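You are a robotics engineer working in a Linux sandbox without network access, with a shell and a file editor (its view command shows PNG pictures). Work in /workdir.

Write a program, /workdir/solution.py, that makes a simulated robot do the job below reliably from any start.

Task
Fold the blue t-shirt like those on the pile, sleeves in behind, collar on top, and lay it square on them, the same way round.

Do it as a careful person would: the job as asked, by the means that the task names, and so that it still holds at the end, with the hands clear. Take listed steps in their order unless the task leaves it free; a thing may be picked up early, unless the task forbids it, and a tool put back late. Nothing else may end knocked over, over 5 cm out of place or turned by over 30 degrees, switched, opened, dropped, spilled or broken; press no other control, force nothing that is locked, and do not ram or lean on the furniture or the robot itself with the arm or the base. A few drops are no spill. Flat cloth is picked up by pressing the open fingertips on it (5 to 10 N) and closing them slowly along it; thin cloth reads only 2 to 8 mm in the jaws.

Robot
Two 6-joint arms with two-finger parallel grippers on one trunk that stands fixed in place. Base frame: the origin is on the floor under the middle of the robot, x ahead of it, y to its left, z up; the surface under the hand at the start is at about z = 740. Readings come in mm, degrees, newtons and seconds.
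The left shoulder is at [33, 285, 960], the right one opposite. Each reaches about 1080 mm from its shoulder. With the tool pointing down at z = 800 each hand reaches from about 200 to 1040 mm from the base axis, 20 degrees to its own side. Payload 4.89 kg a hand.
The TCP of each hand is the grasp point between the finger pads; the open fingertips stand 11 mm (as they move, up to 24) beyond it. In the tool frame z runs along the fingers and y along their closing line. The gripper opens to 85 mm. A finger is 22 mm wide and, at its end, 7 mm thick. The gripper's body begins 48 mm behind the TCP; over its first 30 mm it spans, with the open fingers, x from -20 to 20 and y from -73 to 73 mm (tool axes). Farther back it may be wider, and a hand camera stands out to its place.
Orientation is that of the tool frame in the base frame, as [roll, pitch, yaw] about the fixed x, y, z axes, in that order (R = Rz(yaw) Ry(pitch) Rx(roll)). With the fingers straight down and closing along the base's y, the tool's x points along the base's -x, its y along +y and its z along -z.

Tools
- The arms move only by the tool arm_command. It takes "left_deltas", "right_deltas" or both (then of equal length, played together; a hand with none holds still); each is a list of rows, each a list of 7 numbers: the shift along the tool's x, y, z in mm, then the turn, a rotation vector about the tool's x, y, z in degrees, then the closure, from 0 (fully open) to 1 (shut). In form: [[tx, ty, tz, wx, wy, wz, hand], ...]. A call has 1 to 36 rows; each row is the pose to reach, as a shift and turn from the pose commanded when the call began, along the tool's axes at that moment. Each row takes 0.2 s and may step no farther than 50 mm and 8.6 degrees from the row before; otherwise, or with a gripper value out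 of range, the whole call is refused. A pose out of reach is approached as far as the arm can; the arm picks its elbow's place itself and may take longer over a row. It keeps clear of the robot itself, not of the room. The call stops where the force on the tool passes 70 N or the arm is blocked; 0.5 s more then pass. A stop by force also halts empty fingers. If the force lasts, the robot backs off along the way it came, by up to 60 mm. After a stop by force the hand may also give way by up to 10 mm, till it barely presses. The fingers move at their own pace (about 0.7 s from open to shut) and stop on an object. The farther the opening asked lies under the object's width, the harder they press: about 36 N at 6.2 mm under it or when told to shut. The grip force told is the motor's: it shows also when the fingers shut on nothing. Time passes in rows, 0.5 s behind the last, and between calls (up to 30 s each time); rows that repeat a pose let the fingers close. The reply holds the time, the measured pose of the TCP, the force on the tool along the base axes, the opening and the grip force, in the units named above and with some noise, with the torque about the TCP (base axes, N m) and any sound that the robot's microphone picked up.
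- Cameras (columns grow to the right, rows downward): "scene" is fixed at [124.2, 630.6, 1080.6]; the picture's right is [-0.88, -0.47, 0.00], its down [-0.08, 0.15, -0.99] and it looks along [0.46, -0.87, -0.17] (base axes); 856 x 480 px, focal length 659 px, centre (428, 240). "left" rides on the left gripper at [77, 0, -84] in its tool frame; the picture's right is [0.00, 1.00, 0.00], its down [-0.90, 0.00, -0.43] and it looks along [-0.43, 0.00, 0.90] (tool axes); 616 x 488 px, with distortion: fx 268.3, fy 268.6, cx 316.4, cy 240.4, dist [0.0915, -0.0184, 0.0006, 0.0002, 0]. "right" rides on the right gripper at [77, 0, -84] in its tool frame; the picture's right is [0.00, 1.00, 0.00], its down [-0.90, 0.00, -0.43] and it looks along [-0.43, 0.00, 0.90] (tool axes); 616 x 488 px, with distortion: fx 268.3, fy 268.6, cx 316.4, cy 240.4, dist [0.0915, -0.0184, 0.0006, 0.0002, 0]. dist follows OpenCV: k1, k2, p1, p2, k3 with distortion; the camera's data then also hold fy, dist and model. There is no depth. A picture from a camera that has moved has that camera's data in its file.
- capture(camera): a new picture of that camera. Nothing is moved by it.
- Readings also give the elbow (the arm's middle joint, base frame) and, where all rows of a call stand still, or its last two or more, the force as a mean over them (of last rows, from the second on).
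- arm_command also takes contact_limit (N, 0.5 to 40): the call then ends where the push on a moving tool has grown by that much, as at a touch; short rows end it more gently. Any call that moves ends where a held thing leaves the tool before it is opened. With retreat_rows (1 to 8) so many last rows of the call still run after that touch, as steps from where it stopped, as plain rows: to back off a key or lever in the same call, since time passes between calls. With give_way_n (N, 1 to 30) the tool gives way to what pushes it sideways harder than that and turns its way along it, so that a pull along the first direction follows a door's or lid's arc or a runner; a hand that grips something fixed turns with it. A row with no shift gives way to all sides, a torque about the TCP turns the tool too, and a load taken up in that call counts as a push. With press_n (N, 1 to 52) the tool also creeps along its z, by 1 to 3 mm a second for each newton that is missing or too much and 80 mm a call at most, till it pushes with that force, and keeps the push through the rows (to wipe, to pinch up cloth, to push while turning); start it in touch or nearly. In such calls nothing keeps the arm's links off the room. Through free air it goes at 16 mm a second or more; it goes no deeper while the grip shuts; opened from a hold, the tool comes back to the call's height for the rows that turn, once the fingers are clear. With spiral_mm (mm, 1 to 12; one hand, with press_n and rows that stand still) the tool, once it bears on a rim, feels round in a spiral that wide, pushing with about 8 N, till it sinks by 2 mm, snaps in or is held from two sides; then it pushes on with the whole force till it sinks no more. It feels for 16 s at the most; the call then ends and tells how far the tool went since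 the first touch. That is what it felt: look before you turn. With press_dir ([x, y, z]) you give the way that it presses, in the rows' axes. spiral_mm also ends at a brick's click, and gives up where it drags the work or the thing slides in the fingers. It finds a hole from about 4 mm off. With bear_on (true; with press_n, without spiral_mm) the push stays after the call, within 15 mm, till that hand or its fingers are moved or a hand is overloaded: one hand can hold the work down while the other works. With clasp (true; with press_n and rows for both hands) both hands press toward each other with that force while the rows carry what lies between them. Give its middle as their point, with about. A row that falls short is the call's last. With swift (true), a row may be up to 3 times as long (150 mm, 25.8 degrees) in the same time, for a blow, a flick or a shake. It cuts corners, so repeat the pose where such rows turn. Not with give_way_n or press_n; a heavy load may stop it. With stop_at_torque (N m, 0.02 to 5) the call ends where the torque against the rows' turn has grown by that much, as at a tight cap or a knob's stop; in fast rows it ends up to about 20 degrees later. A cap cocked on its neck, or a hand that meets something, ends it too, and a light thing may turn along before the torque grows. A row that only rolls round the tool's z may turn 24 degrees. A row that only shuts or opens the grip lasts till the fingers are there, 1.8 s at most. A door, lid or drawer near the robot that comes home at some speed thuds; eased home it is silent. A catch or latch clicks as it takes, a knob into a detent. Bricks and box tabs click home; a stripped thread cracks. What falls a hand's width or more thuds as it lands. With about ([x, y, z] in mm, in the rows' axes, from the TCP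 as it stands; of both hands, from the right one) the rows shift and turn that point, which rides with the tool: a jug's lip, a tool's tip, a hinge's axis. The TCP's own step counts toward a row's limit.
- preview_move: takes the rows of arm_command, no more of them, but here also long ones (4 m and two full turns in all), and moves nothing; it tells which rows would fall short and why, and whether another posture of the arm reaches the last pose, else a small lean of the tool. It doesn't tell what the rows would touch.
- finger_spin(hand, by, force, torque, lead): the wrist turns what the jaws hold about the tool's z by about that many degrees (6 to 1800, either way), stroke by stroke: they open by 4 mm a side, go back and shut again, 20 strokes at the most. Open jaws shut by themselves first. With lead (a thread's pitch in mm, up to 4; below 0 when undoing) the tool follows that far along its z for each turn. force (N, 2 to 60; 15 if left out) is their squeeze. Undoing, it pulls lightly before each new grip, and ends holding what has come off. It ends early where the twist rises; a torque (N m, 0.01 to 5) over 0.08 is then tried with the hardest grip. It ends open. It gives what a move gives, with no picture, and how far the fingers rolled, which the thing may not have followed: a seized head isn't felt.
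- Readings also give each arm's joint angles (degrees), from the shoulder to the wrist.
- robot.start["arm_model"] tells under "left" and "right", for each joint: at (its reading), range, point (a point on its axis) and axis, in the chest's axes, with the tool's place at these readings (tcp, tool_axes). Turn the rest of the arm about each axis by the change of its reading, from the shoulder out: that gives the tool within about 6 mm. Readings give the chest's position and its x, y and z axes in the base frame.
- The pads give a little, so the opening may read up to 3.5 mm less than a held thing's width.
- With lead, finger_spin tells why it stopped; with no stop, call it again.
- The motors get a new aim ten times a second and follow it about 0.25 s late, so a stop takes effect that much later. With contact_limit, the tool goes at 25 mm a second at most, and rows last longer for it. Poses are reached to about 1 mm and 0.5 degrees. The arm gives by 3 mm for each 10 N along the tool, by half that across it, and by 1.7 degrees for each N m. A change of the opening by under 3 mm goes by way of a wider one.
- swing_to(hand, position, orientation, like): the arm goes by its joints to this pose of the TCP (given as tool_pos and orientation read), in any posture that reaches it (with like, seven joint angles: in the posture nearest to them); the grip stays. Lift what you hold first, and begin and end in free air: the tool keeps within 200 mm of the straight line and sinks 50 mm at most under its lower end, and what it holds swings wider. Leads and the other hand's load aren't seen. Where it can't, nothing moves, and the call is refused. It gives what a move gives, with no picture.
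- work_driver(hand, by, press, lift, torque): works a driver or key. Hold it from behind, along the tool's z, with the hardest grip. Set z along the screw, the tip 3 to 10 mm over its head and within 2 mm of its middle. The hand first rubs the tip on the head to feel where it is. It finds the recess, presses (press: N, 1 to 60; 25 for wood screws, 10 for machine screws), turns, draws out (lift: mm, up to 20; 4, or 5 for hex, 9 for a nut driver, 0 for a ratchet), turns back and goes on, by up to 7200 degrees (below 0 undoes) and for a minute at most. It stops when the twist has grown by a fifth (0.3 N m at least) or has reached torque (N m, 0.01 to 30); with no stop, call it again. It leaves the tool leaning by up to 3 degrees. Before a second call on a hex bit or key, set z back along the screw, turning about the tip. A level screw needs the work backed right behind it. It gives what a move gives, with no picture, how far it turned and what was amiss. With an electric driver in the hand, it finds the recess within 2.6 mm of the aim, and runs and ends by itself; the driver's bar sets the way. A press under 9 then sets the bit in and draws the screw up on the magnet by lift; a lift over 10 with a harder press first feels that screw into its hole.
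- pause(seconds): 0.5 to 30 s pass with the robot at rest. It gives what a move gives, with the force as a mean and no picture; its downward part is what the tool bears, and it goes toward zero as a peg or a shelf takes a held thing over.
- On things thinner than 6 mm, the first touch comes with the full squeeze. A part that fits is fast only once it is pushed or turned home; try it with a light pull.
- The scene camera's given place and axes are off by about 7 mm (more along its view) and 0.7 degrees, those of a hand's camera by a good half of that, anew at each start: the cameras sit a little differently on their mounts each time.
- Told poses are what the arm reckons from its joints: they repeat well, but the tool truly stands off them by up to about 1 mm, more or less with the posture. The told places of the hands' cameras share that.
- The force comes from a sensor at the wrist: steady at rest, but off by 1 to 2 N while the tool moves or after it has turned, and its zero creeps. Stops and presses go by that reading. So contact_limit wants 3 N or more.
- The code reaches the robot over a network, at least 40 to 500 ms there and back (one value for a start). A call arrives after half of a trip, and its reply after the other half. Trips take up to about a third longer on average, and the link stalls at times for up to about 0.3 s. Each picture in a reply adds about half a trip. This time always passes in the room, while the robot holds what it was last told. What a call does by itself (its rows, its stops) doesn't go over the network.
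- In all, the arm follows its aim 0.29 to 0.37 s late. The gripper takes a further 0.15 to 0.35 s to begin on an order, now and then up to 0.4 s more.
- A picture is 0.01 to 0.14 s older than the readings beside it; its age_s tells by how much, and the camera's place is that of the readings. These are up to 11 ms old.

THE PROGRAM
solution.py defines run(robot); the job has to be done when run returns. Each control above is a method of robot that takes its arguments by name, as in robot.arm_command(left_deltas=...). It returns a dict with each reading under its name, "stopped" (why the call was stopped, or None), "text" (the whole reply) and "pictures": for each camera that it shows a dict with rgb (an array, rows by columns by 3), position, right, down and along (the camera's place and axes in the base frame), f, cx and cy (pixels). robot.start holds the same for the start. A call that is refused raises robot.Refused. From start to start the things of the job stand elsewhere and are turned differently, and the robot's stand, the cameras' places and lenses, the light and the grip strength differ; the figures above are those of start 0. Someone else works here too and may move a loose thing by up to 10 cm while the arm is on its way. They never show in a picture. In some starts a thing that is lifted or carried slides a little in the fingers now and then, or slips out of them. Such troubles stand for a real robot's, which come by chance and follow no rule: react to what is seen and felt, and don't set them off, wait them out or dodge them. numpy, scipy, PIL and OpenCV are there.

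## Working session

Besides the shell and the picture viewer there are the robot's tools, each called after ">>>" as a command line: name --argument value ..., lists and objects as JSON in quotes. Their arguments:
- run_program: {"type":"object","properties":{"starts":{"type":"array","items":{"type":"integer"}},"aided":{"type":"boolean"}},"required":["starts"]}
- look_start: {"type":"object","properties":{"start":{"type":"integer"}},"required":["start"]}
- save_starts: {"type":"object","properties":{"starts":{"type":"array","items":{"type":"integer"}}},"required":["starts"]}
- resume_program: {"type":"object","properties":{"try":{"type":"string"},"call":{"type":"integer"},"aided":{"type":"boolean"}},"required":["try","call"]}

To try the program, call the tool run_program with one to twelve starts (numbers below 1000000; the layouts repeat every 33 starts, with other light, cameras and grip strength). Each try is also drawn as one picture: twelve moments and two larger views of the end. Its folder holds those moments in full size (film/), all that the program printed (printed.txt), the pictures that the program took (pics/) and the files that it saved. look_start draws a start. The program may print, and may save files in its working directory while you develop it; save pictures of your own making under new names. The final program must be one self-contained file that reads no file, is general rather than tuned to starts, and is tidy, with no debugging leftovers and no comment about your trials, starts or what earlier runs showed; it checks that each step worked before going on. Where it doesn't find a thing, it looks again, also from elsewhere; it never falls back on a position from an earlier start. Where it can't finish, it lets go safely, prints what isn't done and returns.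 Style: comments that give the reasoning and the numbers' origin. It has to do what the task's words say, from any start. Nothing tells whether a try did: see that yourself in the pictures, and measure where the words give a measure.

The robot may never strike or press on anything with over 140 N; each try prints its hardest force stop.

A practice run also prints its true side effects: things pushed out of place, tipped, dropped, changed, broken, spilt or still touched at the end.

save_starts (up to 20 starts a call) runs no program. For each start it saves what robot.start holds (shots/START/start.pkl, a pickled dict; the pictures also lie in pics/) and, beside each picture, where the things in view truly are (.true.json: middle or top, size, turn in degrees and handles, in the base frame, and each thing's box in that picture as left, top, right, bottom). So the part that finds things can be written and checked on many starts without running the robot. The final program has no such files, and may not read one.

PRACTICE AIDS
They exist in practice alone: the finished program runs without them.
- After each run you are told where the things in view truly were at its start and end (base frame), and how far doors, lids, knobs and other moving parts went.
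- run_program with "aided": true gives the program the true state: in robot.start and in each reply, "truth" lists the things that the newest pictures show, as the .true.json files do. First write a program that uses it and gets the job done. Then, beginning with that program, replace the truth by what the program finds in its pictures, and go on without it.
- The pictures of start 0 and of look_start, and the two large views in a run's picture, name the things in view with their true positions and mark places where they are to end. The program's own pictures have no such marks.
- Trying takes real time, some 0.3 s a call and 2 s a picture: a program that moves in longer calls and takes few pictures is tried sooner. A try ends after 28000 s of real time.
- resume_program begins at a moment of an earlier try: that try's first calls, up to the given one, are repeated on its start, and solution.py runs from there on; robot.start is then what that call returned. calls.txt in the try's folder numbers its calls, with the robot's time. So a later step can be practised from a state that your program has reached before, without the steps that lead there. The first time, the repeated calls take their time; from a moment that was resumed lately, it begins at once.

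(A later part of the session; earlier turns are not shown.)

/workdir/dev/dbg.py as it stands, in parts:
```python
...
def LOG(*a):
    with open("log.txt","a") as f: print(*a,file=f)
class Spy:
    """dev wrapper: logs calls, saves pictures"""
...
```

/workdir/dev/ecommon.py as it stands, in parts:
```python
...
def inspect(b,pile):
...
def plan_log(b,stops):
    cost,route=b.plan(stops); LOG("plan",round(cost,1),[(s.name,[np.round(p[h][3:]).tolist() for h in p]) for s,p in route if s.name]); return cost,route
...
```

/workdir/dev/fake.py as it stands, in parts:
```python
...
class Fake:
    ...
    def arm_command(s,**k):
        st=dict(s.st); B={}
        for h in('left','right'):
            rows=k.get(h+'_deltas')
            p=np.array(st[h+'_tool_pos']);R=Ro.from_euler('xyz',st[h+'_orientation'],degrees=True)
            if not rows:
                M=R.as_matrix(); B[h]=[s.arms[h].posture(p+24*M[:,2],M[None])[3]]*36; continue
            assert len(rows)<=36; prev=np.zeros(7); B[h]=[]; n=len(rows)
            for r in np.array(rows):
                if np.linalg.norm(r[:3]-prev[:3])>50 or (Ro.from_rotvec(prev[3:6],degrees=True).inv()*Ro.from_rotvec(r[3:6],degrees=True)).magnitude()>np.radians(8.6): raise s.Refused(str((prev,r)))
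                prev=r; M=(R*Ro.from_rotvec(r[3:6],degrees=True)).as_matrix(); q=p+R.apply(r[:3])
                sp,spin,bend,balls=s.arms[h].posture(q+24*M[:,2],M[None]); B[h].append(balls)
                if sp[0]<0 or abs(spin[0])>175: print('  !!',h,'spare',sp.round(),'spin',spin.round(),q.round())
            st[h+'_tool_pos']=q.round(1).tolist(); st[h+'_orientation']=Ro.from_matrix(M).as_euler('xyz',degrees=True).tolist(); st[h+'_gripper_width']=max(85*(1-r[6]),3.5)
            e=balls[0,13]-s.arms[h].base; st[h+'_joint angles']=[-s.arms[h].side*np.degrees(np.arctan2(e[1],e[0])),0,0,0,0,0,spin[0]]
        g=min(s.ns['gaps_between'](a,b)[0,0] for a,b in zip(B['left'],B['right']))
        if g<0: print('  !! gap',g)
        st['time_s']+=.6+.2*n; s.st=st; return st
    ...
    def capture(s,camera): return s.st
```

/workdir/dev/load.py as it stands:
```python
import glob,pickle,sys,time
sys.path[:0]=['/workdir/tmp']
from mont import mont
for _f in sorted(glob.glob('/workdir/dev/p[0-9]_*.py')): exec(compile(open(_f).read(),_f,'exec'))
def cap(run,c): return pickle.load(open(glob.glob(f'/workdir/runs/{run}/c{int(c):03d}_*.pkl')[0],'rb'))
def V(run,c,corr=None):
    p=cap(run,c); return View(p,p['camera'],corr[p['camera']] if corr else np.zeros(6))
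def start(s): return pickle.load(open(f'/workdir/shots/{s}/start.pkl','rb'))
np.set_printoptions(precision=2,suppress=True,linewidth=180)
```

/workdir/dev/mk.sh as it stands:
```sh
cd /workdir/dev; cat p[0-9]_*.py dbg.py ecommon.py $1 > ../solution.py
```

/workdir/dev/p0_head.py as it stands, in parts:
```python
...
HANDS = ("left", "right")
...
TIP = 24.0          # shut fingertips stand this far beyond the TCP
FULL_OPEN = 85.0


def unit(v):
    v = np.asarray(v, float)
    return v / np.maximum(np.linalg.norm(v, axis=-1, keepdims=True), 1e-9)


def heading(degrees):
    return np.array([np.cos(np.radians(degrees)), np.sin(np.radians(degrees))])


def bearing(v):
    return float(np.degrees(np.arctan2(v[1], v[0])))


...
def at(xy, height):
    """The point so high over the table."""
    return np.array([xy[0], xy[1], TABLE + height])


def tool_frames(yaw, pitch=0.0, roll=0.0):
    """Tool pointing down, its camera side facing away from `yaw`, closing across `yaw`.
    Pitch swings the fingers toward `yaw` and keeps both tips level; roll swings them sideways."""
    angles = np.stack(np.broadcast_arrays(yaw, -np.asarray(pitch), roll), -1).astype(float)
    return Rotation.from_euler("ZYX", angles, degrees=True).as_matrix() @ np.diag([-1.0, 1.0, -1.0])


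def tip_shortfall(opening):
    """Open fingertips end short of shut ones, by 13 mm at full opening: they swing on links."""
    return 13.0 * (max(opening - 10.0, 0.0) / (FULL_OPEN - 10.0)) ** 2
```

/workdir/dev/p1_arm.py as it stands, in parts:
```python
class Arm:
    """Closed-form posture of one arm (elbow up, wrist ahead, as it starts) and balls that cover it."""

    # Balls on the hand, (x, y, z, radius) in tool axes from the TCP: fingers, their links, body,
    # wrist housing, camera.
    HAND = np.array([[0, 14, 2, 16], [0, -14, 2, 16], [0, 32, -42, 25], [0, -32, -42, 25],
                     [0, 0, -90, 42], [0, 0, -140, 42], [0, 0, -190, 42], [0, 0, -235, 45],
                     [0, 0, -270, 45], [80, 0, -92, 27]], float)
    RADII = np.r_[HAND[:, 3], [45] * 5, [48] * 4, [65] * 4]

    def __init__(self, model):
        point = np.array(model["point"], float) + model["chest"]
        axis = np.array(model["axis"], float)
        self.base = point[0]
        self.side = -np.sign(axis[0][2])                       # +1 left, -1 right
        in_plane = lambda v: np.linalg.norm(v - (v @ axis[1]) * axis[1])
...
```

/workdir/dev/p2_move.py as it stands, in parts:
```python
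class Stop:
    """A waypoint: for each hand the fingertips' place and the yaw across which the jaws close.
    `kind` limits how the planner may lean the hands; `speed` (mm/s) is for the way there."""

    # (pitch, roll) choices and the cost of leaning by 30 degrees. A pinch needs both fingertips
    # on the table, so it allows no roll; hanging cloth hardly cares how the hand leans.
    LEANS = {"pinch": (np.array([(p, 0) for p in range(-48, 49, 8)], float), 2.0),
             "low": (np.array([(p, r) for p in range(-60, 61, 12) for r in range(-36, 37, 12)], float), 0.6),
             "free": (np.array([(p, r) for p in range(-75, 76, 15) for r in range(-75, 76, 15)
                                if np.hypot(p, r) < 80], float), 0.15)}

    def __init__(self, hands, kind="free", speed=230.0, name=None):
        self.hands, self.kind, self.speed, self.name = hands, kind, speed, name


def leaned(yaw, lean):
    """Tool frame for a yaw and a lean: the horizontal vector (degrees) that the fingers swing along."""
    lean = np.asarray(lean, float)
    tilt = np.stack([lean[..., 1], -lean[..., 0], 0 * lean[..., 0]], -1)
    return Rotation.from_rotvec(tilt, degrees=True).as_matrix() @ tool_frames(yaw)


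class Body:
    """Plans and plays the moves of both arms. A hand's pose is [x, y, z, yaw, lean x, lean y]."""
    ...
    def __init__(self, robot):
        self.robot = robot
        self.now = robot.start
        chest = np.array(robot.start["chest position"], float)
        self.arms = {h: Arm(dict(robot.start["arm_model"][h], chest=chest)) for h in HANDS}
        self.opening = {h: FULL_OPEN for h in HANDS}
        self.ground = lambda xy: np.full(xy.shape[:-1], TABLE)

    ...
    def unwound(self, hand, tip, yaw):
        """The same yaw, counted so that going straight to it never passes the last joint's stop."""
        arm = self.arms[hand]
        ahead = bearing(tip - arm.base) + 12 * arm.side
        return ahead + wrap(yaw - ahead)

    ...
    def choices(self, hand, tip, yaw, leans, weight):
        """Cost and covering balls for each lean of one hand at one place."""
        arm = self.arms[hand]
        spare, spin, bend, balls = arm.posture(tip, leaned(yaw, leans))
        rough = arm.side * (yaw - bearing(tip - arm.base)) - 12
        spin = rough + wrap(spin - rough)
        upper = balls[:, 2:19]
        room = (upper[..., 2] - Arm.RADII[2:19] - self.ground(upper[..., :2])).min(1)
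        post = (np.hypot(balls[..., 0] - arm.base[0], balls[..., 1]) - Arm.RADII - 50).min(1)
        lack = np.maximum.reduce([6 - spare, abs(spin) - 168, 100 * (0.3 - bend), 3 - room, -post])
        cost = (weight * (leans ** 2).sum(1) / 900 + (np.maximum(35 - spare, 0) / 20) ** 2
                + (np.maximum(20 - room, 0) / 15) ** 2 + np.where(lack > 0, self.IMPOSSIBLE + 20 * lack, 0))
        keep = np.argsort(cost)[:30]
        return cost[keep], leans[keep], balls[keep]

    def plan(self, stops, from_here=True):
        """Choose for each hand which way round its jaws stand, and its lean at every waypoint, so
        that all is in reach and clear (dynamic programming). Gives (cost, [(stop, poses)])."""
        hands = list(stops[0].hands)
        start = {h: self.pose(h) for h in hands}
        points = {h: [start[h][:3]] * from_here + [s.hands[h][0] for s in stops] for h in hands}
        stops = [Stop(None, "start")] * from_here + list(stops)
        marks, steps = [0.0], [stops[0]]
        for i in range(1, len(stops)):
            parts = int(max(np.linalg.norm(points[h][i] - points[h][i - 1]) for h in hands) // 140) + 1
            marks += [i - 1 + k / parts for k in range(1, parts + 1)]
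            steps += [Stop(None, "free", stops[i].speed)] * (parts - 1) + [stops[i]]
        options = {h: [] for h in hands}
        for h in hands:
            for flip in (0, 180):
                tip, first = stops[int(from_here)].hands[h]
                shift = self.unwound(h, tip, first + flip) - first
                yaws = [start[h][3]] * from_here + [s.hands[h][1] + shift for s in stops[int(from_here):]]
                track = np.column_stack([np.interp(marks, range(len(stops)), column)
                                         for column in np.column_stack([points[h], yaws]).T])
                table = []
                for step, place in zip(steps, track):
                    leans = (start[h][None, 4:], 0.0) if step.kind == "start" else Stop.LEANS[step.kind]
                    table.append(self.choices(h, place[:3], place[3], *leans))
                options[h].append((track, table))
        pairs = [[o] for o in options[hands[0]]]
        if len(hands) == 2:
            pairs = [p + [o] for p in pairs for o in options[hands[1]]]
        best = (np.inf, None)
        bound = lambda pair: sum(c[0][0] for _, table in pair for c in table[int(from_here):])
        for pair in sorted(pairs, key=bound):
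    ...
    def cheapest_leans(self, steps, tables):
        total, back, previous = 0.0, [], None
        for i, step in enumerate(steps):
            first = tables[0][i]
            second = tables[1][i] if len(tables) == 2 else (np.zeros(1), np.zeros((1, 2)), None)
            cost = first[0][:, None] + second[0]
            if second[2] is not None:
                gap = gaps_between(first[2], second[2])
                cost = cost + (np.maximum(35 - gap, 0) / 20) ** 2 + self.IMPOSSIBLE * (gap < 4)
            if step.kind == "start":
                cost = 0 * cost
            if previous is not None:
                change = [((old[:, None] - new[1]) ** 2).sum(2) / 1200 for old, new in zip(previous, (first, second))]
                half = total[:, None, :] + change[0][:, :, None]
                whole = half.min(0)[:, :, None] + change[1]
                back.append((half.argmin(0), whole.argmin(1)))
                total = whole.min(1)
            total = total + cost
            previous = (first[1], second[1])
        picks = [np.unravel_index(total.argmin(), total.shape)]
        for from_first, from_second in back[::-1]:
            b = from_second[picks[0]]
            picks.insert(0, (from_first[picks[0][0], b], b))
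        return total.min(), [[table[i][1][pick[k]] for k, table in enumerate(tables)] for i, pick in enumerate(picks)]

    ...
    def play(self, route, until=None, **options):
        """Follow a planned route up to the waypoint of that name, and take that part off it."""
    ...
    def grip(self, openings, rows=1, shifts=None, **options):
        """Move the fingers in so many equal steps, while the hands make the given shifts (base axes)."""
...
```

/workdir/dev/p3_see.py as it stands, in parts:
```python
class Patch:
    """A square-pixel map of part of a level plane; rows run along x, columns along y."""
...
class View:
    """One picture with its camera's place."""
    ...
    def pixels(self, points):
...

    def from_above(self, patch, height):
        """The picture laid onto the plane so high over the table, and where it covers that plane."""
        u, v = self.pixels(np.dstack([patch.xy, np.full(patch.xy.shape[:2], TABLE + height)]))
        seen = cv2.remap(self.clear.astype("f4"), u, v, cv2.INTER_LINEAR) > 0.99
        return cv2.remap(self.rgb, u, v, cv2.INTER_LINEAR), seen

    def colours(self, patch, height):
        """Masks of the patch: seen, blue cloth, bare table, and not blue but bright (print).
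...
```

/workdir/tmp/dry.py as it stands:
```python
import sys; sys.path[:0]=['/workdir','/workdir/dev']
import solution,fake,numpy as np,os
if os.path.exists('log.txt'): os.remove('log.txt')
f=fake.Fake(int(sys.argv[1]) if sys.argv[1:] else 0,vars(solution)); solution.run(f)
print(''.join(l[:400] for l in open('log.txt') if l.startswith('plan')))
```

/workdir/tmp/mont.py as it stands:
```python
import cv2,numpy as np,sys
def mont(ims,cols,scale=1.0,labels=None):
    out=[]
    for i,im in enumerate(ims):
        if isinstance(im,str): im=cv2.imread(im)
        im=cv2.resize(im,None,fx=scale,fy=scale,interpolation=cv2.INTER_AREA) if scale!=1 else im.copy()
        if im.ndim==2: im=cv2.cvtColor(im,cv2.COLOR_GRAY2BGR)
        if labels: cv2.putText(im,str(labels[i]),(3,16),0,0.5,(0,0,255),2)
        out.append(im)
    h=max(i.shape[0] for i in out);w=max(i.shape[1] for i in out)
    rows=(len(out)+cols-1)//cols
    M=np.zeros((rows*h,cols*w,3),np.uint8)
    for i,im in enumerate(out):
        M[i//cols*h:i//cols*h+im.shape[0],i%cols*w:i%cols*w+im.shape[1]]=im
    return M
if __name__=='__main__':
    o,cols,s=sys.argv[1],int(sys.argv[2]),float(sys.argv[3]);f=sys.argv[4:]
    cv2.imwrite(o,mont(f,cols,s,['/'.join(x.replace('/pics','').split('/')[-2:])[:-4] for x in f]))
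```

>>> run_program --starts '[0]' --aided true

```text
start 0: the program ran to its end; ended at 83 s after 31 calls; force stops 0; side effects: none; picture: runs/018_start0/film.png
truly, at the start (base frame, mm): blue t-shirt middle [524.0, -29.0, 766.0], its own corners (two of the hem, then the upper outer ends) [[538.0, -41.0, 741.0], [527.0, 25.0, 741.0], [520.0, 66.0, 745.0], [559.0, -121.0, 741.0]], the middle of its top edge [565.0, 79.0, 741.0], 24% lying open; folded blue t-shirt middle [499.0, 308.0, 792.0], turned -93.0 degrees; folded blue t-shirt middle [503.0, 299.0, 771.0], turned -92.0 degrees; touch-up case middle [785.0, -445.0, 755.0], turned -90.0 degrees
truly, at the end (base frame, mm): blue t-shirt middle [524.0, -29.0, 766.0], its own corners (two of the hem, then the upper outer ends) [[538.0, -41.0, 741.0], [527.0, 25.0, 741.0], [520.0, 66.0, 745.0], [559.0, -121.0, 741.0]], the middle of its top edge [565.0, 79.0, 741.0], 24% lying open; folded blue t-shirt middle [499.0, 308.0, 792.0], turned -93.0 degrees; folded blue t-shirt middle [503.0, 299.0, 771.0], turned -92.0 degrees
-90 90 0 0 0 gap 105 model [[20.]] [0.3, 0.0, -0.1] [0.0, 0.03, -0.01] True
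-90 90 12 0 0 gap 59 model [[24.]] [0.0, -0.4, -0.4] [0.05, -0.02, -0.01] True
-90 90 12 30 0 gap 59 model [[27.]] [-1.1, -0.2, -0.6] [0.04, -0.17, 0.08] True
-90 90 12 60 0 gap 27 model [[4.]] [0.2, 0.1, 0.2] [0.03, 0.05, -0.03] False
-90 90 12 0 50 gap 35 model [[9.]] [0.7, 0.4, -0.2] [-0.03, 0.07, -0.01] True
-90 90 25 0 0 gap 26 model [[13.]] [0.0, 0.3, 0.2] [-0.05, 0.02, 0.0] False
-90 0 12 0 0 gap 48 model [[1.]] [-0.3, -0.2, 0.6] [0.04, -0.03, 0.01] True
0 0 12 0 0 gap 84 model [[-1.]] [0.2, 0.0, 0.3] [0.01, 0.04, 0.03] True
0 90 12 0 0 gap 47 model [[0.]] [0.4, 0.7, 0.1] [-0.03, 0.09, -0.01] True
0 -90 12 0 0 gap 76 model [[-19.]] [-0.1, 0.2, -0.3] [0.0, -0.03, 0.02] True
```

```bash
cd /workdir/dev; python3 - <<'E'
s=open('p1_arm.py').read()
s=s.replace("""fingers, their links, body,
    # wrist housing, camera.""","""fingers, their links, body,
    # wrist housing, camera, and a boss on the back that stands 52 mm off the axis.""")
s=s.replace("[0, 0, -270, 45], [80, 0, -92, 27]], float)","[0, 0, -270, 45], [80, 0, -92, 27], [-33, 14, -88, 24], [-33, -14, -88, 24]], float)")
open('p1_arm.py','w').write(s)
s=open('p2_move.py').read()
s=s.replace("balls[:, 2:19]","balls[:, 2:-4]").replace("Arm.RADII[2:19]","Arm.RADII[2:-4]")
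open('p2_move.py','w').write(s)
s=open('fake.py').read().replace("balls[0,13]","balls[0,15]"); open('fake.py','w').write(s)
E
cat > e14.py <<'E'
def run(robot):
    r=Spy(robot); b=Body(r); pile=np.array([499.,308])
    b.ground=lambda xy:np.where((np.abs(xy-pile)<[125,105]).all(-1),805.,740.)
    O,phi,L=(np.array([561.,147]),94.5,207) if r.start["time_s"]>120 else (np.array([569.,149]),96,228)
    v=-heading(phi); d=heading(-3); op=50; inset=36; w=200
    b.play([(Stop(None),{"right":np.r_[500,-400,1000,0,0,0]})])
    one=lambda p,y,h,kind="low",speed=150,name=None:Stop({"left":(at(p,h),y)},kind,speed,name)
    p=O+(L-inset+op/2)*v; q=p-op/2*v; y=phi-90; y2=87
    stops=[one(p,y,90,"pinch",230,"over"),one(p,y,5-tip_shortfall(op),"pinch",120,"down"),one(q-.3*w*v,y,.68*w),one(q-.8*w*v,y,w+20),one(q-.8*w*v,y,w+110,name="hang"),
      one(pile+125*d,y2,w+110,name="above"),one(pile+115*d,y2,w+62,speed=100),one(pile+(115-.55*w)*d,y2,62+.62*w,speed=120),one(pile+(115-w)*d,y2,77,speed=120,name="laid"),one(pile+(115-w)*d,y2,160)]
    cost,route=plan_log(b,stops)
    b.opening["left"]=op
    b.play(route,"over"); b.play(route,"down"); b.grip({"left":0},7,{"left":np.r_[-v*op/2,0]},press_n=7)
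    for k in("hang","above"):
        b.play(route,k); r.capture(camera="scene")
    b.play(route,"laid"); b.grip({"left":30}); b.play(route)
    inspect(b,pile)
E
sh mk.sh e14.py
```

```text
(no output)
```

>>> resume_program --try "009_start0" --call 65 --aided true

```text
start 0: the program ran to its end; ended at 160 s after 19 calls; force stops 0; side effects: none; picture: runs/019_start0/film.png
truly, at the start (base frame, mm): blue t-shirt middle [524.0, -29.0, 766.0], its own corners (two of the hem, then the upper outer ends) [[538.0, -41.0, 741.0], [527.0, 25.0, 741.0], [520.0, 66.0, 745.0], [559.0, -121.0, 741.0]], the middle of its top edge [565.0, 79.0, 741.0], 24% lying open; folded blue t-shirt middle [499.0, 308.0, 792.0], turned -93.0 degrees; folded blue t-shirt middle [503.0, 299.0, 771.0], turned -92.0 degrees; touch-up case middle [785.0, -445.0, 755.0], turned -90.0 degrees
truly, at the end (base frame, mm): blue t-shirt middle [513.0, 307.0, 818.0], its own corners (two of the hem, then the upper outer ends) [[590.0, 345.0, 804.0], [541.0, 299.0, 804.0], [605.0, 221.0, 781.0], [547.0, 269.0, 815.0]], the middle of its top edge [619.0, 306.0, 797.0], 28% lying open; folded blue t-shirt middle [499.0, 308.0, 792.0], turned -93.0 degrees; folded blue t-shirt middle [503.0, 299.0, 771.0], turned -92.0 degrees; folded blue t-shirt middle [508.0, 303.0, 750.0], turned -95.0 degrees
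```

>>> resume_program --try "016_start0" --call 63 --aided true

```text
start 0: the program ran to its end; ended at 146 s after 19 calls; force stops 1, the hardest at 80 N; side effects: none; picture: runs/020_start0/film.png
truly, at the start (base frame, mm): blue t-shirt middle [524.0, -29.0, 766.0], its own corners (two of the hem, then the upper outer ends) [[538.0, -41.0, 741.0], [527.0, 25.0, 741.0], [520.0, 66.0, 745.0], [559.0, -121.0, 741.0]], the middle of its top edge [565.0, 79.0, 741.0], 24% lying open; folded blue t-shirt middle [499.0, 308.0, 792.0], turned -93.0 degrees; folded blue t-shirt middle [503.0, 299.0, 771.0], turned -92.0 degrees; touch-up case middle [785.0, -445.0, 755.0], turned -90.0 degrees
truly, at the end (base frame, mm): blue t-shirt middle [515.0, 300.0, 821.0], its own corners (two of the hem, then the upper outer ends) [[564.0, 327.0, 837.0], [550.0, 260.0, 804.0], [617.0, 220.0, 785.0], [632.0, 356.0, 767.0]], the middle of its top edge [573.0, 309.0, 804.0], 29% lying open; folded blue t-shirt middle [499.0, 308.0, 792.0], turned -93.0 degrees; folded blue t-shirt middle [503.0, 299.0, 771.0], turned -92.0 degrees; folded blue t-shirt middle [508.0, 303.0, 750.0], turned -95.0 degrees
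```

```bash
cd /workdir; for R in 019_start0 020_start0; do grep -E "press|capture sc" runs/$R/log.txt | cut -c1-250| sed 's/\.0\b//g'; grep top_z runs/$R/log.txt | tail -1 | cut -c150-; done; python3 - <<'E'
exec(open('/workdir/dev/load.py').read())
ims=[]
for r in ('019_start0','020_start0'):
    fs=sorted(glob.glob(f'runs/{r}/c0*.pkl')); P=[pickle.load(open(f,'rb'))['rgb'][...,::-1] for f in fs]
    ims+=[P[0][50:410,100:460],P[2][:360,130:490],P[3][100:460,130:490][::-1,::-1],P[4][100:460,130:490][::-1,::-1]]
cv2.imwrite('tmp/a.png',mont(ims,4))
E
```

```text
4 arm_c 7 {'press_n': 7} t=133.7 w=20 |L p 576 -24 771 f -0.2 -2.5 7.2 g 6.1 |R p 499 -399 1024 f -0.4 -0.2 0.2 g 85.3
6 capture scene {'own_corners': [[592, 151, 840], [532, 155, 855], [561, 137, 917], [529, 114, 926]], 'neck': [586, 116, 841], 'lies_open': 0.1, 'top_z': 1070}
8 capture scene {'own_corners': [[594, 343, 829], [562, 287, 856], [620, 224, 838], [614, 269, 900]], 'neck': [637, 313, 837], 'lies_open': 0.12, 'top_z': 1071}
 797.0], 'lies_open': 0.28, 'top_z': 850.0}
4 arm_c 7 {'press_n': 7} t=119.5 w=222 |L p 590 -42 768 f -0.4 0 9.1 g 6.5 |R p 499 -399 1024 f -0.2 0 -0.2 g 85.3 stops so far: 1, the hardest at 80 N
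6 capture scene {'own_corners': [[584, 116, 876], [528, 173, 887], [503, 101, 809], [636, 110, 806]], 'neck': [573, 178, 851], 'lies_open': 0.13, 'top_z': 1067}
8 capture scene {'own_corners': [[625, 310, 882], [566, 260, 889], [635, 225, 813], [632, 361, 808]], 'neck': [565, 309, 855], 'lies_open': 0.13, 'top_z': 1071}
 804.0], 'lies_open': 0.29, 'top_z': 869.0}
```

View /workdir/tmp/a.png

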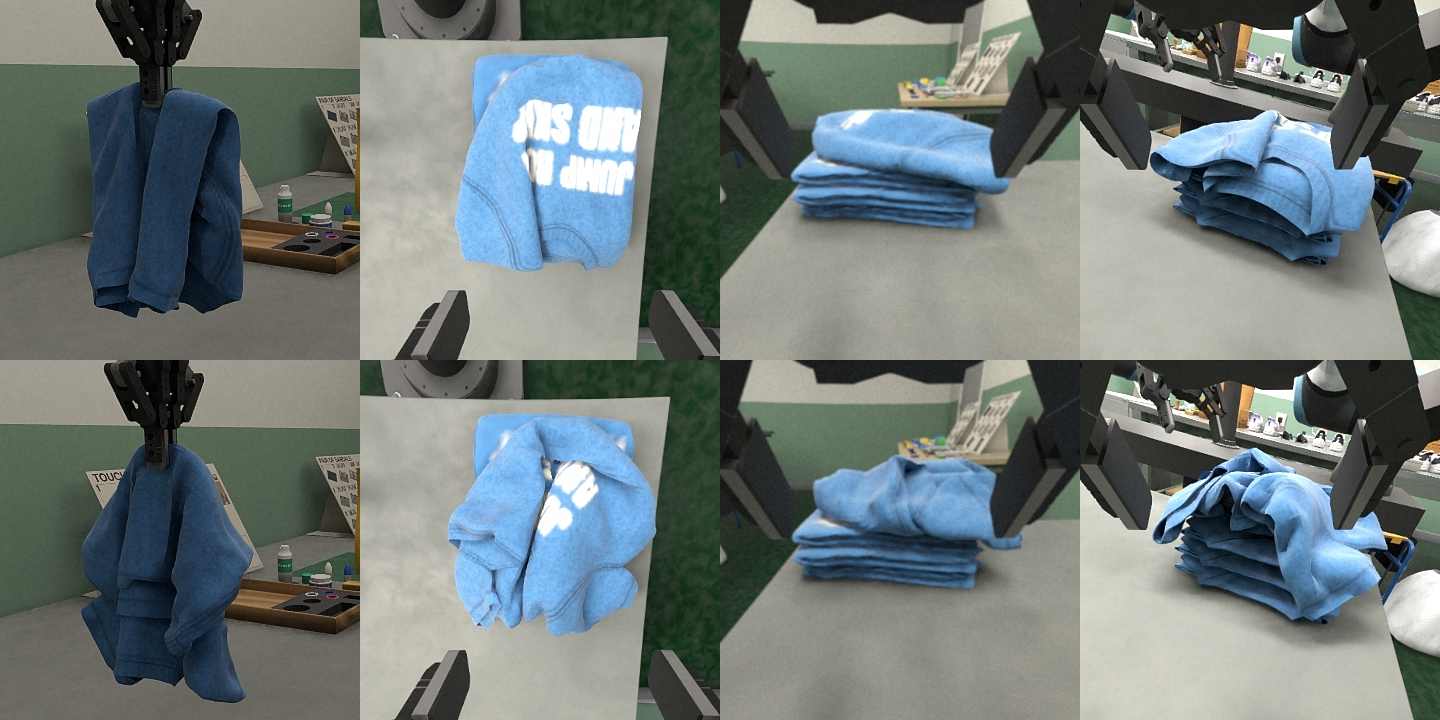

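```bash
cd /workdir/dev
python3 - <<'E'
s=open('p2_move.py').read()
s=s.replace("""            parts = int(max(np.linalg.norm(points[h][i] - points[h][i - 1]) for h in hands) // 140) + 1
""","""            parts = int(max(np.linalg.norm(points[h][i] - points[h][i - 1]) for h in hands) // 140) + 1
            parts += 2 * (stops[i - 1].kind == "start" and parts > 1)      # the wrists may turn far on this leg
""")
s=s.replace("(gap < 4)","(gap < 8)")
s=s.replace("""    def __init__(self, hands, kind="free", speed=230.0, name=None):
        self.hands, self.kind, self.speed, self.name = hands, kind, speed, name
""","""    def __init__(self, hands, kind="free", speed=230.0, name=None):
        self.hands, self.kind, self.speed, self.name = hands, kind, speed, name

    def leans(self, hand, yaw):
        if self.kind == "fixed":
            return self.hands[hand][2][None], 0.0
        choices, weight = self.LEANS[self.kind]
        return choices @ np.array([heading(yaw), heading(yaw + 90)]), weight
""")
s=s.replace("else Stop.LEANS[step.kind]","else step.leans(h, place[3])")
open('p2_move.py','w').write(s)
E
grep -n "LEANS" p2_move.py
```

```text
7:    LEANS = {"pinch": (np.array([(p, 0) for p in range(-48, 49, 8)], float), 2.0),
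18:        choices, weight = self.LEANS[self.kind]
```

```bash
cd /workdir/dev; python3 - <<'E'
s=open('p2_move.py').read()
s=s.replace("            for flip in (0, 180):\n","            for flip in (0,) if stops[-1].kind == \"fixed\" else (0, 180):\n")
s=s.replace('''    `kind` limits how the planner may lean the hands; `speed` (mm/s) is for the way there."""''','''    `kind` limits how the planner may lean the hands ("fixed": each brings its lean as a third
    item); `speed` (mm/s) is for the way there."""''')
s=s.rstrip()+'''

    def viewpoint(self, hand, target, distance, yaw, aside):
        """Pose that has `target` in the middle of the finger-free part of the picture, from as
        nearly above `target + aside` as the arm reaches."""
        arm = self.arms[hand]
        home = unit(arm.base[:2] - target[:2])
        best = (np.inf, None)
        for slant in range(-24, 60, 4):
            ray = unit(np.r_[-aside / distance - np.tan(np.radians(slant)) * home, -1])
            # That middle lies 10 degrees off the fingers' direction.
            lean = unit(ray[:2]) * np.degrees(np.arccos(-ray[2])) - 10 * heading(yaw)
            tip = target - distance * ray - leaned(yaw, lean) @ (CAMERA - [0, 0, TIP])
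            cost = self.choices(hand, tip, self.unwound(hand, tip, yaw), lean[None], 0)[0][0] + abs(slant) / 8
            if cost < best[0]:
                best = (cost, (tip, yaw, lean))
        return best[1]


'''
open('p2_move.py','w').write(s)
s=open('p0_head.py').read()
s=s.replace("FULL_OPEN = 85.0\n","FULL_OPEN = 85.0\nCAMERA = np.array([77.0, 0.0, -84.0])       # a hand's camera, in tool axes from the TCP\n")
s=s.replace("def tool_frames",'''class Axes:
    """A garment's own axes on the table: u across, v from the collar toward the hem."""

    def __init__(self, origin, collar):
        self.origin, self.collar = np.asarray(origin, float), collar
        self.u, self.v = heading(collar + 90), -heading(collar)

    def world(self, uv):
        return self.origin + np.asarray(uv, float) @ np.array([self.u, self.v])

    def local(self, xy):
        return (np.asarray(xy, float) - self.origin) @ np.array([self.u, self.v]).T


class Setback(Exception):
    """A step did not work; the hands let go and the job is taken up afresh."""


def tool_frames''')
open('p0_head.py','w').write(s)
s=open('p3_see.py').read()
s=s.replace("    def from_above(self",'''    def hide(self, points):
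        """Leave out the pixels covered by the convex body with these corners."""
        u, v = self.pixels(points)
        corners = np.column_stack([u, v])[u != -99]
        if len(corners) > 2:
            self.clear &= cv2.fillConvexPoly(np.zeros(self.clear.shape, "u1"), cv2.convexHull(corners.astype("i4")), 1) == 0

    def from_above(self''')
open('p3_see.py','w').write(s)
E
cat > e15.py <<'E'
def run(robot):
    r=Spy(robot); b=Body(r)
    views=[View(r.start["pictures"][h],h) for h in HANDS]
    P=Patch((600,0),700,4); m=np.any([v.colours(P,30)[1] for v in views],0); m=ndimage.binary_opening(m,iterations=4)&(P.xy[...,0]>200)
    xy=P.xy[m]; c=xy.mean(0); n=np.linalg.eigh(np.cov(xy.T))[1][:,1]; n=n*np.sign(n[1]); a=bearing(n)-90; LOG("blue",c,a)
    for dist,aim,aside,yaws,fw in((600,150,60,(0,0),60),(430,150,20,(-80,80),0),(430,150,60,(75,-75),0),(380,150,0,(-150,150),0),(380,150,0,(0,0),0)):
        cost,route=plan_log(b,[Stop({h:b.viewpoint(h,at(c+s*aim*n+fw*heading(a),0),dist,a+y,s*aside*n) for h,s,y in zip(HANDS,(1,-1),yaws)},"fixed",name="v")])
        if cost<1000: b.play(route); [r.capture(camera=h) for h in HANDS]
E
sh mk.sh e15.py; cd ../tmp; for s in 0 2 7 14 15 22 29 31 24 27; do echo $s $(python3 dry.py $s | cut -d' ' -f2-4 | sed "s/\[('v'.*//") $(grep blue log.txt); done
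```

```text
0 blue [526.18639281 114.38151476] -4.0249507041019825
2 blue [ 694.83762887 -177.55154639] 30.358539224505222
7 blue [597.34747292 96.57851986] 22.378245887521402
14 blue [ 415.41433022 -181.21287643] -10.7615889261035
15 blue [748.29587357 270.12467076] -9.119698173060314
22 blue [578.61514029 387.69931181] 20.950158497924704
29 blue [711.83273906 421.40032415] 47.158750981399606
31 blue [798.9604289 111.50778657] -25.796357695871677
24 blue [520.51921526 -83.33243752] -19.55333016320023
27 blue [415.74821002 -55.34606205] -2.686540524767949Traceback (most recent call last):
  File "/workdir/tmp/dry.py", line 4, in <module>
    f=fake.Fake(int(sys.argv[1]) if sys.argv[1:] else 0,vars(solution)); solution.run(f)
                                                                         ~~~~~~~~~~~~^^^
  File "/workdir/solution.py", line 602, in run
    cost,route=plan_log(b,[Stop({h:b.viewpoint(h,at(c+s*aim*n+fw*heading(a),0),dist,a+y,s*aside*n) for h,s,y in zip(HANDS,(1,-1),yaws)},"fixed",name="v")])
               ~~~~~~~~^^^^^^^^^^^^^^^^^^^^^^^^^^^^^^^^^^^^^^^^^^^^^^^^^^^^^^^^^^^^^^^^^^^^^^^^^^^^^^^^^^^^^^^^^^^^^^^^^^^^^^^^^^^^^^^^^^^^^^^^^^^^^^^^^^^^
  File "/workdir/solution.py", line 559, in plan_log
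    cost,route=b.plan(stops); LOG("plan",round(cost,1),[(s.name,[np.round(p[h][3:]).tolist() for h in p]) for s,p in route if s.name]); return cost,route
               ~~~~~~^^^^^^^
  File "/workdir/solution.py", line 229, in plan
    tip, first = stops[int(from_here)].hands[h]
    ^^^^^^^^^^
ValueError: too many values to unpack (expected 2)
Traceback (most recent call last):
  File "/workdir/tmp/dry.py", line 4, in <module>
    f=fake.Fake(int(sys.argv[1]) if sys.argv[1:] else 0,vars(solution)); solution.run(f)
                                                                         ~~~~~~~~~~~~^^^
  File "/workdir/solution.py", line 602, in run
    cost,route=plan_log(b,[Stop({h:b.viewpoint(h,at(c+s*aim*n+fw*heading(a),0),dist,a+y,s*aside*n) for h,s,y in zip(HANDS,(1,-1),yaws)},"fixed",name="v")])
               ~~~~~~~~^^^^^^^^^^^^^^^^^^^^^^^^^^^^^^^^^^^^^^^^^^^^^^^^^^^^^^^^^^^^^^^^^^^^^^^^^^^^^^^^^^^^^^^^^^^^^^^^^^^^^^^^^^^^^^^^^^^^^^^^^^^^^^^^^^^^
  File "/workdir/solution.py", line 559, in plan_log
    cost,route=b.plan(stops); LOG("plan",round(cost,1),[(s.name,[np.round(p[h][3:]).tolist() for h in p]) for s,p in route if s.name]); return cost,route
               ~~~~~~^^^^^^^
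  File "/workdir/solution.py", line 229, in plan
    tip, first = stops[int(from_here)].hands[h]
    ^^^^^^^^^^
ValueError: too many values to unpack (expected 2)
Traceback (most recent call last):
  File "/workdir/tmp/dry.py", line 4, in <module>
    f=fake.Fake(int(sys.argv[1]) if sys.argv[1:] else 0,vars(solution)); solution.run(f)
                                                                         ~~~~~~~~~~~~^^^
  File "/workdir/solution.py", line 602, in run
    cost,route=plan_log(b,[Stop({h:b.viewpoint(h,at(c+s*aim*n+fw*heading(a),0),dist,a+y,s*aside*n) for h,s,y in zip(HANDS,(1,-1),yaws)},"fixed",name="v")])
               ~~~~~~~~^^^^^^^^^^^^^^^^^^^^^^^^^^^^^^^^^^^^^^^^^^^^^^^^^^^^^^^^^^^^^^^^^^^^^^^^^^^^^^^^^^^^^^^^^^^^^^^^^^^^^^^^^^^^^^^^^^^^^^^^^^^^^^^^^^^^
  File "/workdir/solution.py", line 559, in plan_log
    cost,route=b.plan(stops); LOG("plan",round(cost,1),[(s.name,[np.round(p[h][3:]).tolist() for h in p]) for s,p in route if s.name]); return cost,route
               ~~~~~~^^^^^^^
  File "/workdir/solution.py", line 229, in plan
    tip, first = stops[int(from_here)].hands[h]
    ^^^^^^^^^^
ValueError: too many values to unpack (expected 2)
Traceback (most recent call last):
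  File "/workdir/tmp/dry.py", line 4, in <module>
    f=fake.Fake(int(sys.argv[1]) if sys.argv[1:] else 0,vars(solution)); solution.run(f)
                                                                         ~~~~~~~~~~~~^^^
  File "/workdir/solution.py", line 602, in run
    cost,route=plan_log(b,[Stop({h:b.viewpoint(h,at(c+s*aim*n+fw*heading(a),0),dist,a+y,s*aside*n) for h,s,y in zip(HANDS,(1,-1),yaws)},"fixed",name="v")])
               ~~~~~~~~^^^^^^^^^^^^^^^^^^^^^^^^^^^^^^^^^^^^^^^^^^^^^^^^^^^^^^^^^^^^^^^^^^^^^^^^^^^^^^^^^^^^^^^^^^^^^^^^^^^^^^^^^^^^^^^^^^^^^^^^^^^^^^^^^^^^
  File "/workdir/solution.py", line 559, in plan_log
    cost,route=b.plan(stops); LOG("plan",round(cost,1),[(s.name,[np.round(p[h][3:]).tolist() for h in p]) for s,p in route if s.name]); return cost,route
               ~~~~~~^^^^^^^
  File "/workdir/solution.py", line 229, in plan
    tip, first = stops[int(from_here)].hands[h]
    ^^^^^^^^^^
ValueError: too many values to unpack (expected 2)
Traceback (most recent call last):
  File "/workdir/tmp/dry.py", line 4, in <module>
    f=fake.Fake(int(sys.argv[1]) if sys.argv[1:] else 0,vars(solution)); solution.run(f)
                                                                         ~~~~~~~~~~~~^^^
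  File "/workdir/solution.py", line 602, in run
    cost,route=plan_log(b,[Stop({h:b.viewpoint(h,at(c+s*aim*n+fw*heading(a),0),dist,a+y,s*aside*n) for h,s,y in zip(HANDS,(1,-1),yaws)},"fixed",name="v")])
               ~~~~~~~~^^^^^^^^^^^^^^^^^^^^^^^^^^^^^^^^^^^^^^^^^^^^^^^^^^^^^^^^^^^^^^^^^^^^^^^^^^^^^^^^^^^^^^^^^^^^^^^^^^^^^^^^^^^^^^^^^^^^^^^^^^^^^^^^^^^^
  File "/workdir/solution.py", line 559, in plan_log
    cost,route=b.plan(stops); LOG("plan",round(cost,1),[(s.name,[np.round(p[h][3:]).tolist() for h in p]) for s,p in route if s.name]); return cost,route
               ~~~~~~^^^^^^^
  File "/workdir/solution.py", line 229, in plan
    tip, first = stops[int(from_here)].hands[h]
    ^^^^^^^^^^
ValueError: too many values to unpack (expected 2)
Traceback (most recent call last):
  File "/workdir/tmp/dry.py", line 4, in <module>
    f=fake.Fake(int(sys.argv[1]) if sys.argv[1:] else 0,vars(solution)); solution.run(f)
                                                                         ~~~~~~~~~~~~^^^
  File "/workdir/solution.py", line 602, in run
    cost,route=plan_log(b,[Stop({h:b.viewpoint(h,at(c+s*aim*n+fw*heading(a),0),dist,a+y,s*aside*n) for h,s,y in zip(HANDS,(1,-1),yaws)},"fixed",name="v")])
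               ~~~~~~~~^^^^^^^^^^^^^^^^^^^^^^^^^^^^^^^^^^^^^^^^^^^^^^^^^^^^^^^^^^^^^^^^^^^^^^^^^^^^^^^^^^^^^^^^^^^^^^^^^^^^^^^^^^^^^^^^^^^^^^^^^^^^^^^^^^^^
  File "/workdir/solution.py", line 559, in plan_log
    cost,route=b.plan(stops); LOG("plan",round(cost,1),[(s.name,[np.round(p[h][3:]).tolist() for h in p]) for s,p in route if s.name]); return cost,route
               ~~~~~~^^^^^^^
  File "/workdir/solution.py", line 229, in plan
    tip, first = stops[int(from_here)].hands[h]
    ^^^^^^^^^^
ValueError: too many values to unpack (expected 2)
Traceback (most recent call last):
  File "/workdir/tmp/dry.py", line 4, in <module>
    f=fake.Fake(int(sys.argv[1]) if sys.argv[1:] else 0,vars(solution)); solution.run(f)
                                                                         ~~~~~~~~~~~~^^^
  File "/workdir/solution.py", line 602, in run
    cost,route=plan_log(b,[Stop({h:b.viewpoint(h,at(c+s*aim*n+fw*heading(a),0),dist,a+y,s*aside*n) for h,s,y in zip(HANDS,(1,-1),yaws)},"fixed",name="v")])
               ~~~~~~~~^^^^^^^^^^^^^^^^^^^^^^^^^^^^^^^^^^^^^^^^^^^^^^^^^^^^^^^^^^^^^^^^^^^^^^^^^^^^^^^^^^^^^^^^^^^^^^^^^^^^^^^^^^^^^^^^^^^^^^^^^^^^^^^^^^^^
  File "/workdir/solution.py", line 559, in plan_log
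    cost,route=b.plan(stops); LOG("plan",round(cost,1),[(s.name,[np.round(p[h][3:]).tolist() for h in p]) for s,p in route if s.name]); return cost,route
               ~~~~~~^^^^^^^
  File "/workdir/solution.py", line 229, in plan
    tip, first = stops[int(from_here)].hands[h]
    ^^^^^^^^^^
ValueError: too many values to unpack (expected 2)
Traceback (most recent call last):
  File "/workdir/tmp/dry.py", line 4, in <module>
    f=fake.Fake(int(sys.argv[1]) if sys.argv[1:] else 0,vars(solution)); solution.run(f)
                                                                         ~~~~~~~~~~~~^^^
  File "/workdir/solution.py", line 602, in run
    cost,route=plan_log(b,[Stop({h:b.viewpoint(h,at(c+s*aim*n+fw*heading(a),0),dist,a+y,s*aside*n) for h,s,y in zip(HANDS,(1,-1),yaws)},"fixed",name="v")])
               ~~~~~~~~^^^^^^^^^^^^^^^^^^^^^^^^^^^^^^^^^^^^^^^^^^^^^^^^^^^^^^^^^^^^^^^^^^^^^^^^^^^^^^^^^^^^^^^^^^^^^^^^^^^^^^^^^^^^^^^^^^^^^^^^^^^^^^^^^^^^
  File "/workdir/solution.py", line 559, in plan_log
    cost,route=b.plan(stops); LOG("plan",round(cost,1),[(s.name,[np.round(p[h][3:]).tolist() for h in p]) for s,p in route if s.name]); return cost,route
               ~~~~~~^^^^^^^
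  File "/workdir/solution.py", line 229, in plan
    tip, first = stops[int(from_here)].hands[h]
    ^^^^^^^^^^
ValueError: too many values to unpack (expected 2)
Traceback (most recent call last):
  File "/workdir/tmp/dry.py", line 4, in <module>
    f=fake.Fake(int(sys.argv[1]) if sys.argv[1:] else 0,vars(solution)); solution.run(f)
                                                                         ~~~~~~~~~~~~^^^
  File "/workdir/solution.py", line 602, in run
    cost,route=plan_log(b,[Stop({h:b.viewpoint(h,at(c+s*aim*n+fw*heading(a),0),dist,a+y,s*aside*n) for h,s,y in zip(HANDS,(1,-1),yaws)},"fixed",name="v")])
               ~~~~~~~~^^^^^^^^^^^^^^^^^^^^^^^^^^^^^^^^^^^^^^^^^^^^^^^^^^^^^^^^^^^^^^^^^^^^^^^^^^^^^^^^^^^^^^^^^^^^^^^^^^^^^^^^^^^^^^^^^^^^^^^^^^^^^^^^^^^^
  File "/workdir/solution.py", line 559, in plan_log
    cost,route=b.plan(stops); LOG("plan",round(cost,1),[(s.name,[np.round(p[h][3:]).tolist() for h in p]) for s,p in route if s.name]); return cost,route
               ~~~~~~^^^^^^^
  File "/workdir/solution.py", line 229, in plan
    tip, first = stops[int(from_here)].hands[h]
    ^^^^^^^^^^
ValueError: too many values to unpack (expected 2)
Traceback (most recent call last):
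  File "/workdir/tmp/dry.py", line 4, in <module>
    f=fake.Fake(int(sys.argv[1]) if sys.argv[1:] else 0,vars(solution)); solution.run(f)
                                                                         ~~~~~~~~~~~~^^^
  File "/workdir/solution.py", line 602, in run
    cost,route=plan_log(b,[Stop({h:b.viewpoint(h,at(c+s*aim*n+fw*heading(a),0),dist,a+y,s*aside*n) for h,s,y in zip(HANDS,(1,-1),yaws)},"fixed",name="v")])
               ~~~~~~~~^^^^^^^^^^^^^^^^^^^^^^^^^^^^^^^^^^^^^^^^^^^^^^^^^^^^^^^^^^^^^^^^^^^^^^^^^^^^^^^^^^^^^^^^^^^^^^^^^^^^^^^^^^^^^^^^^^^^^^^^^^^^^^^^^^^^
  File "/workdir/solution.py", line 559, in plan_log
    cost,route=b.plan(stops); LOG("plan",round(cost,1),[(s.name,[np.round(p[h][3:]).tolist() for h in p]) for s,p in route if s.name]); return cost,route
               ~~~~~~^^^^^^^
  File "/workdir/solution.py", line 229, in plan
    tip, first = stops[int(from_here)].hands[h]
    ^^^^^^^^^^
ValueError: too many values to unpack (expected 2)
```

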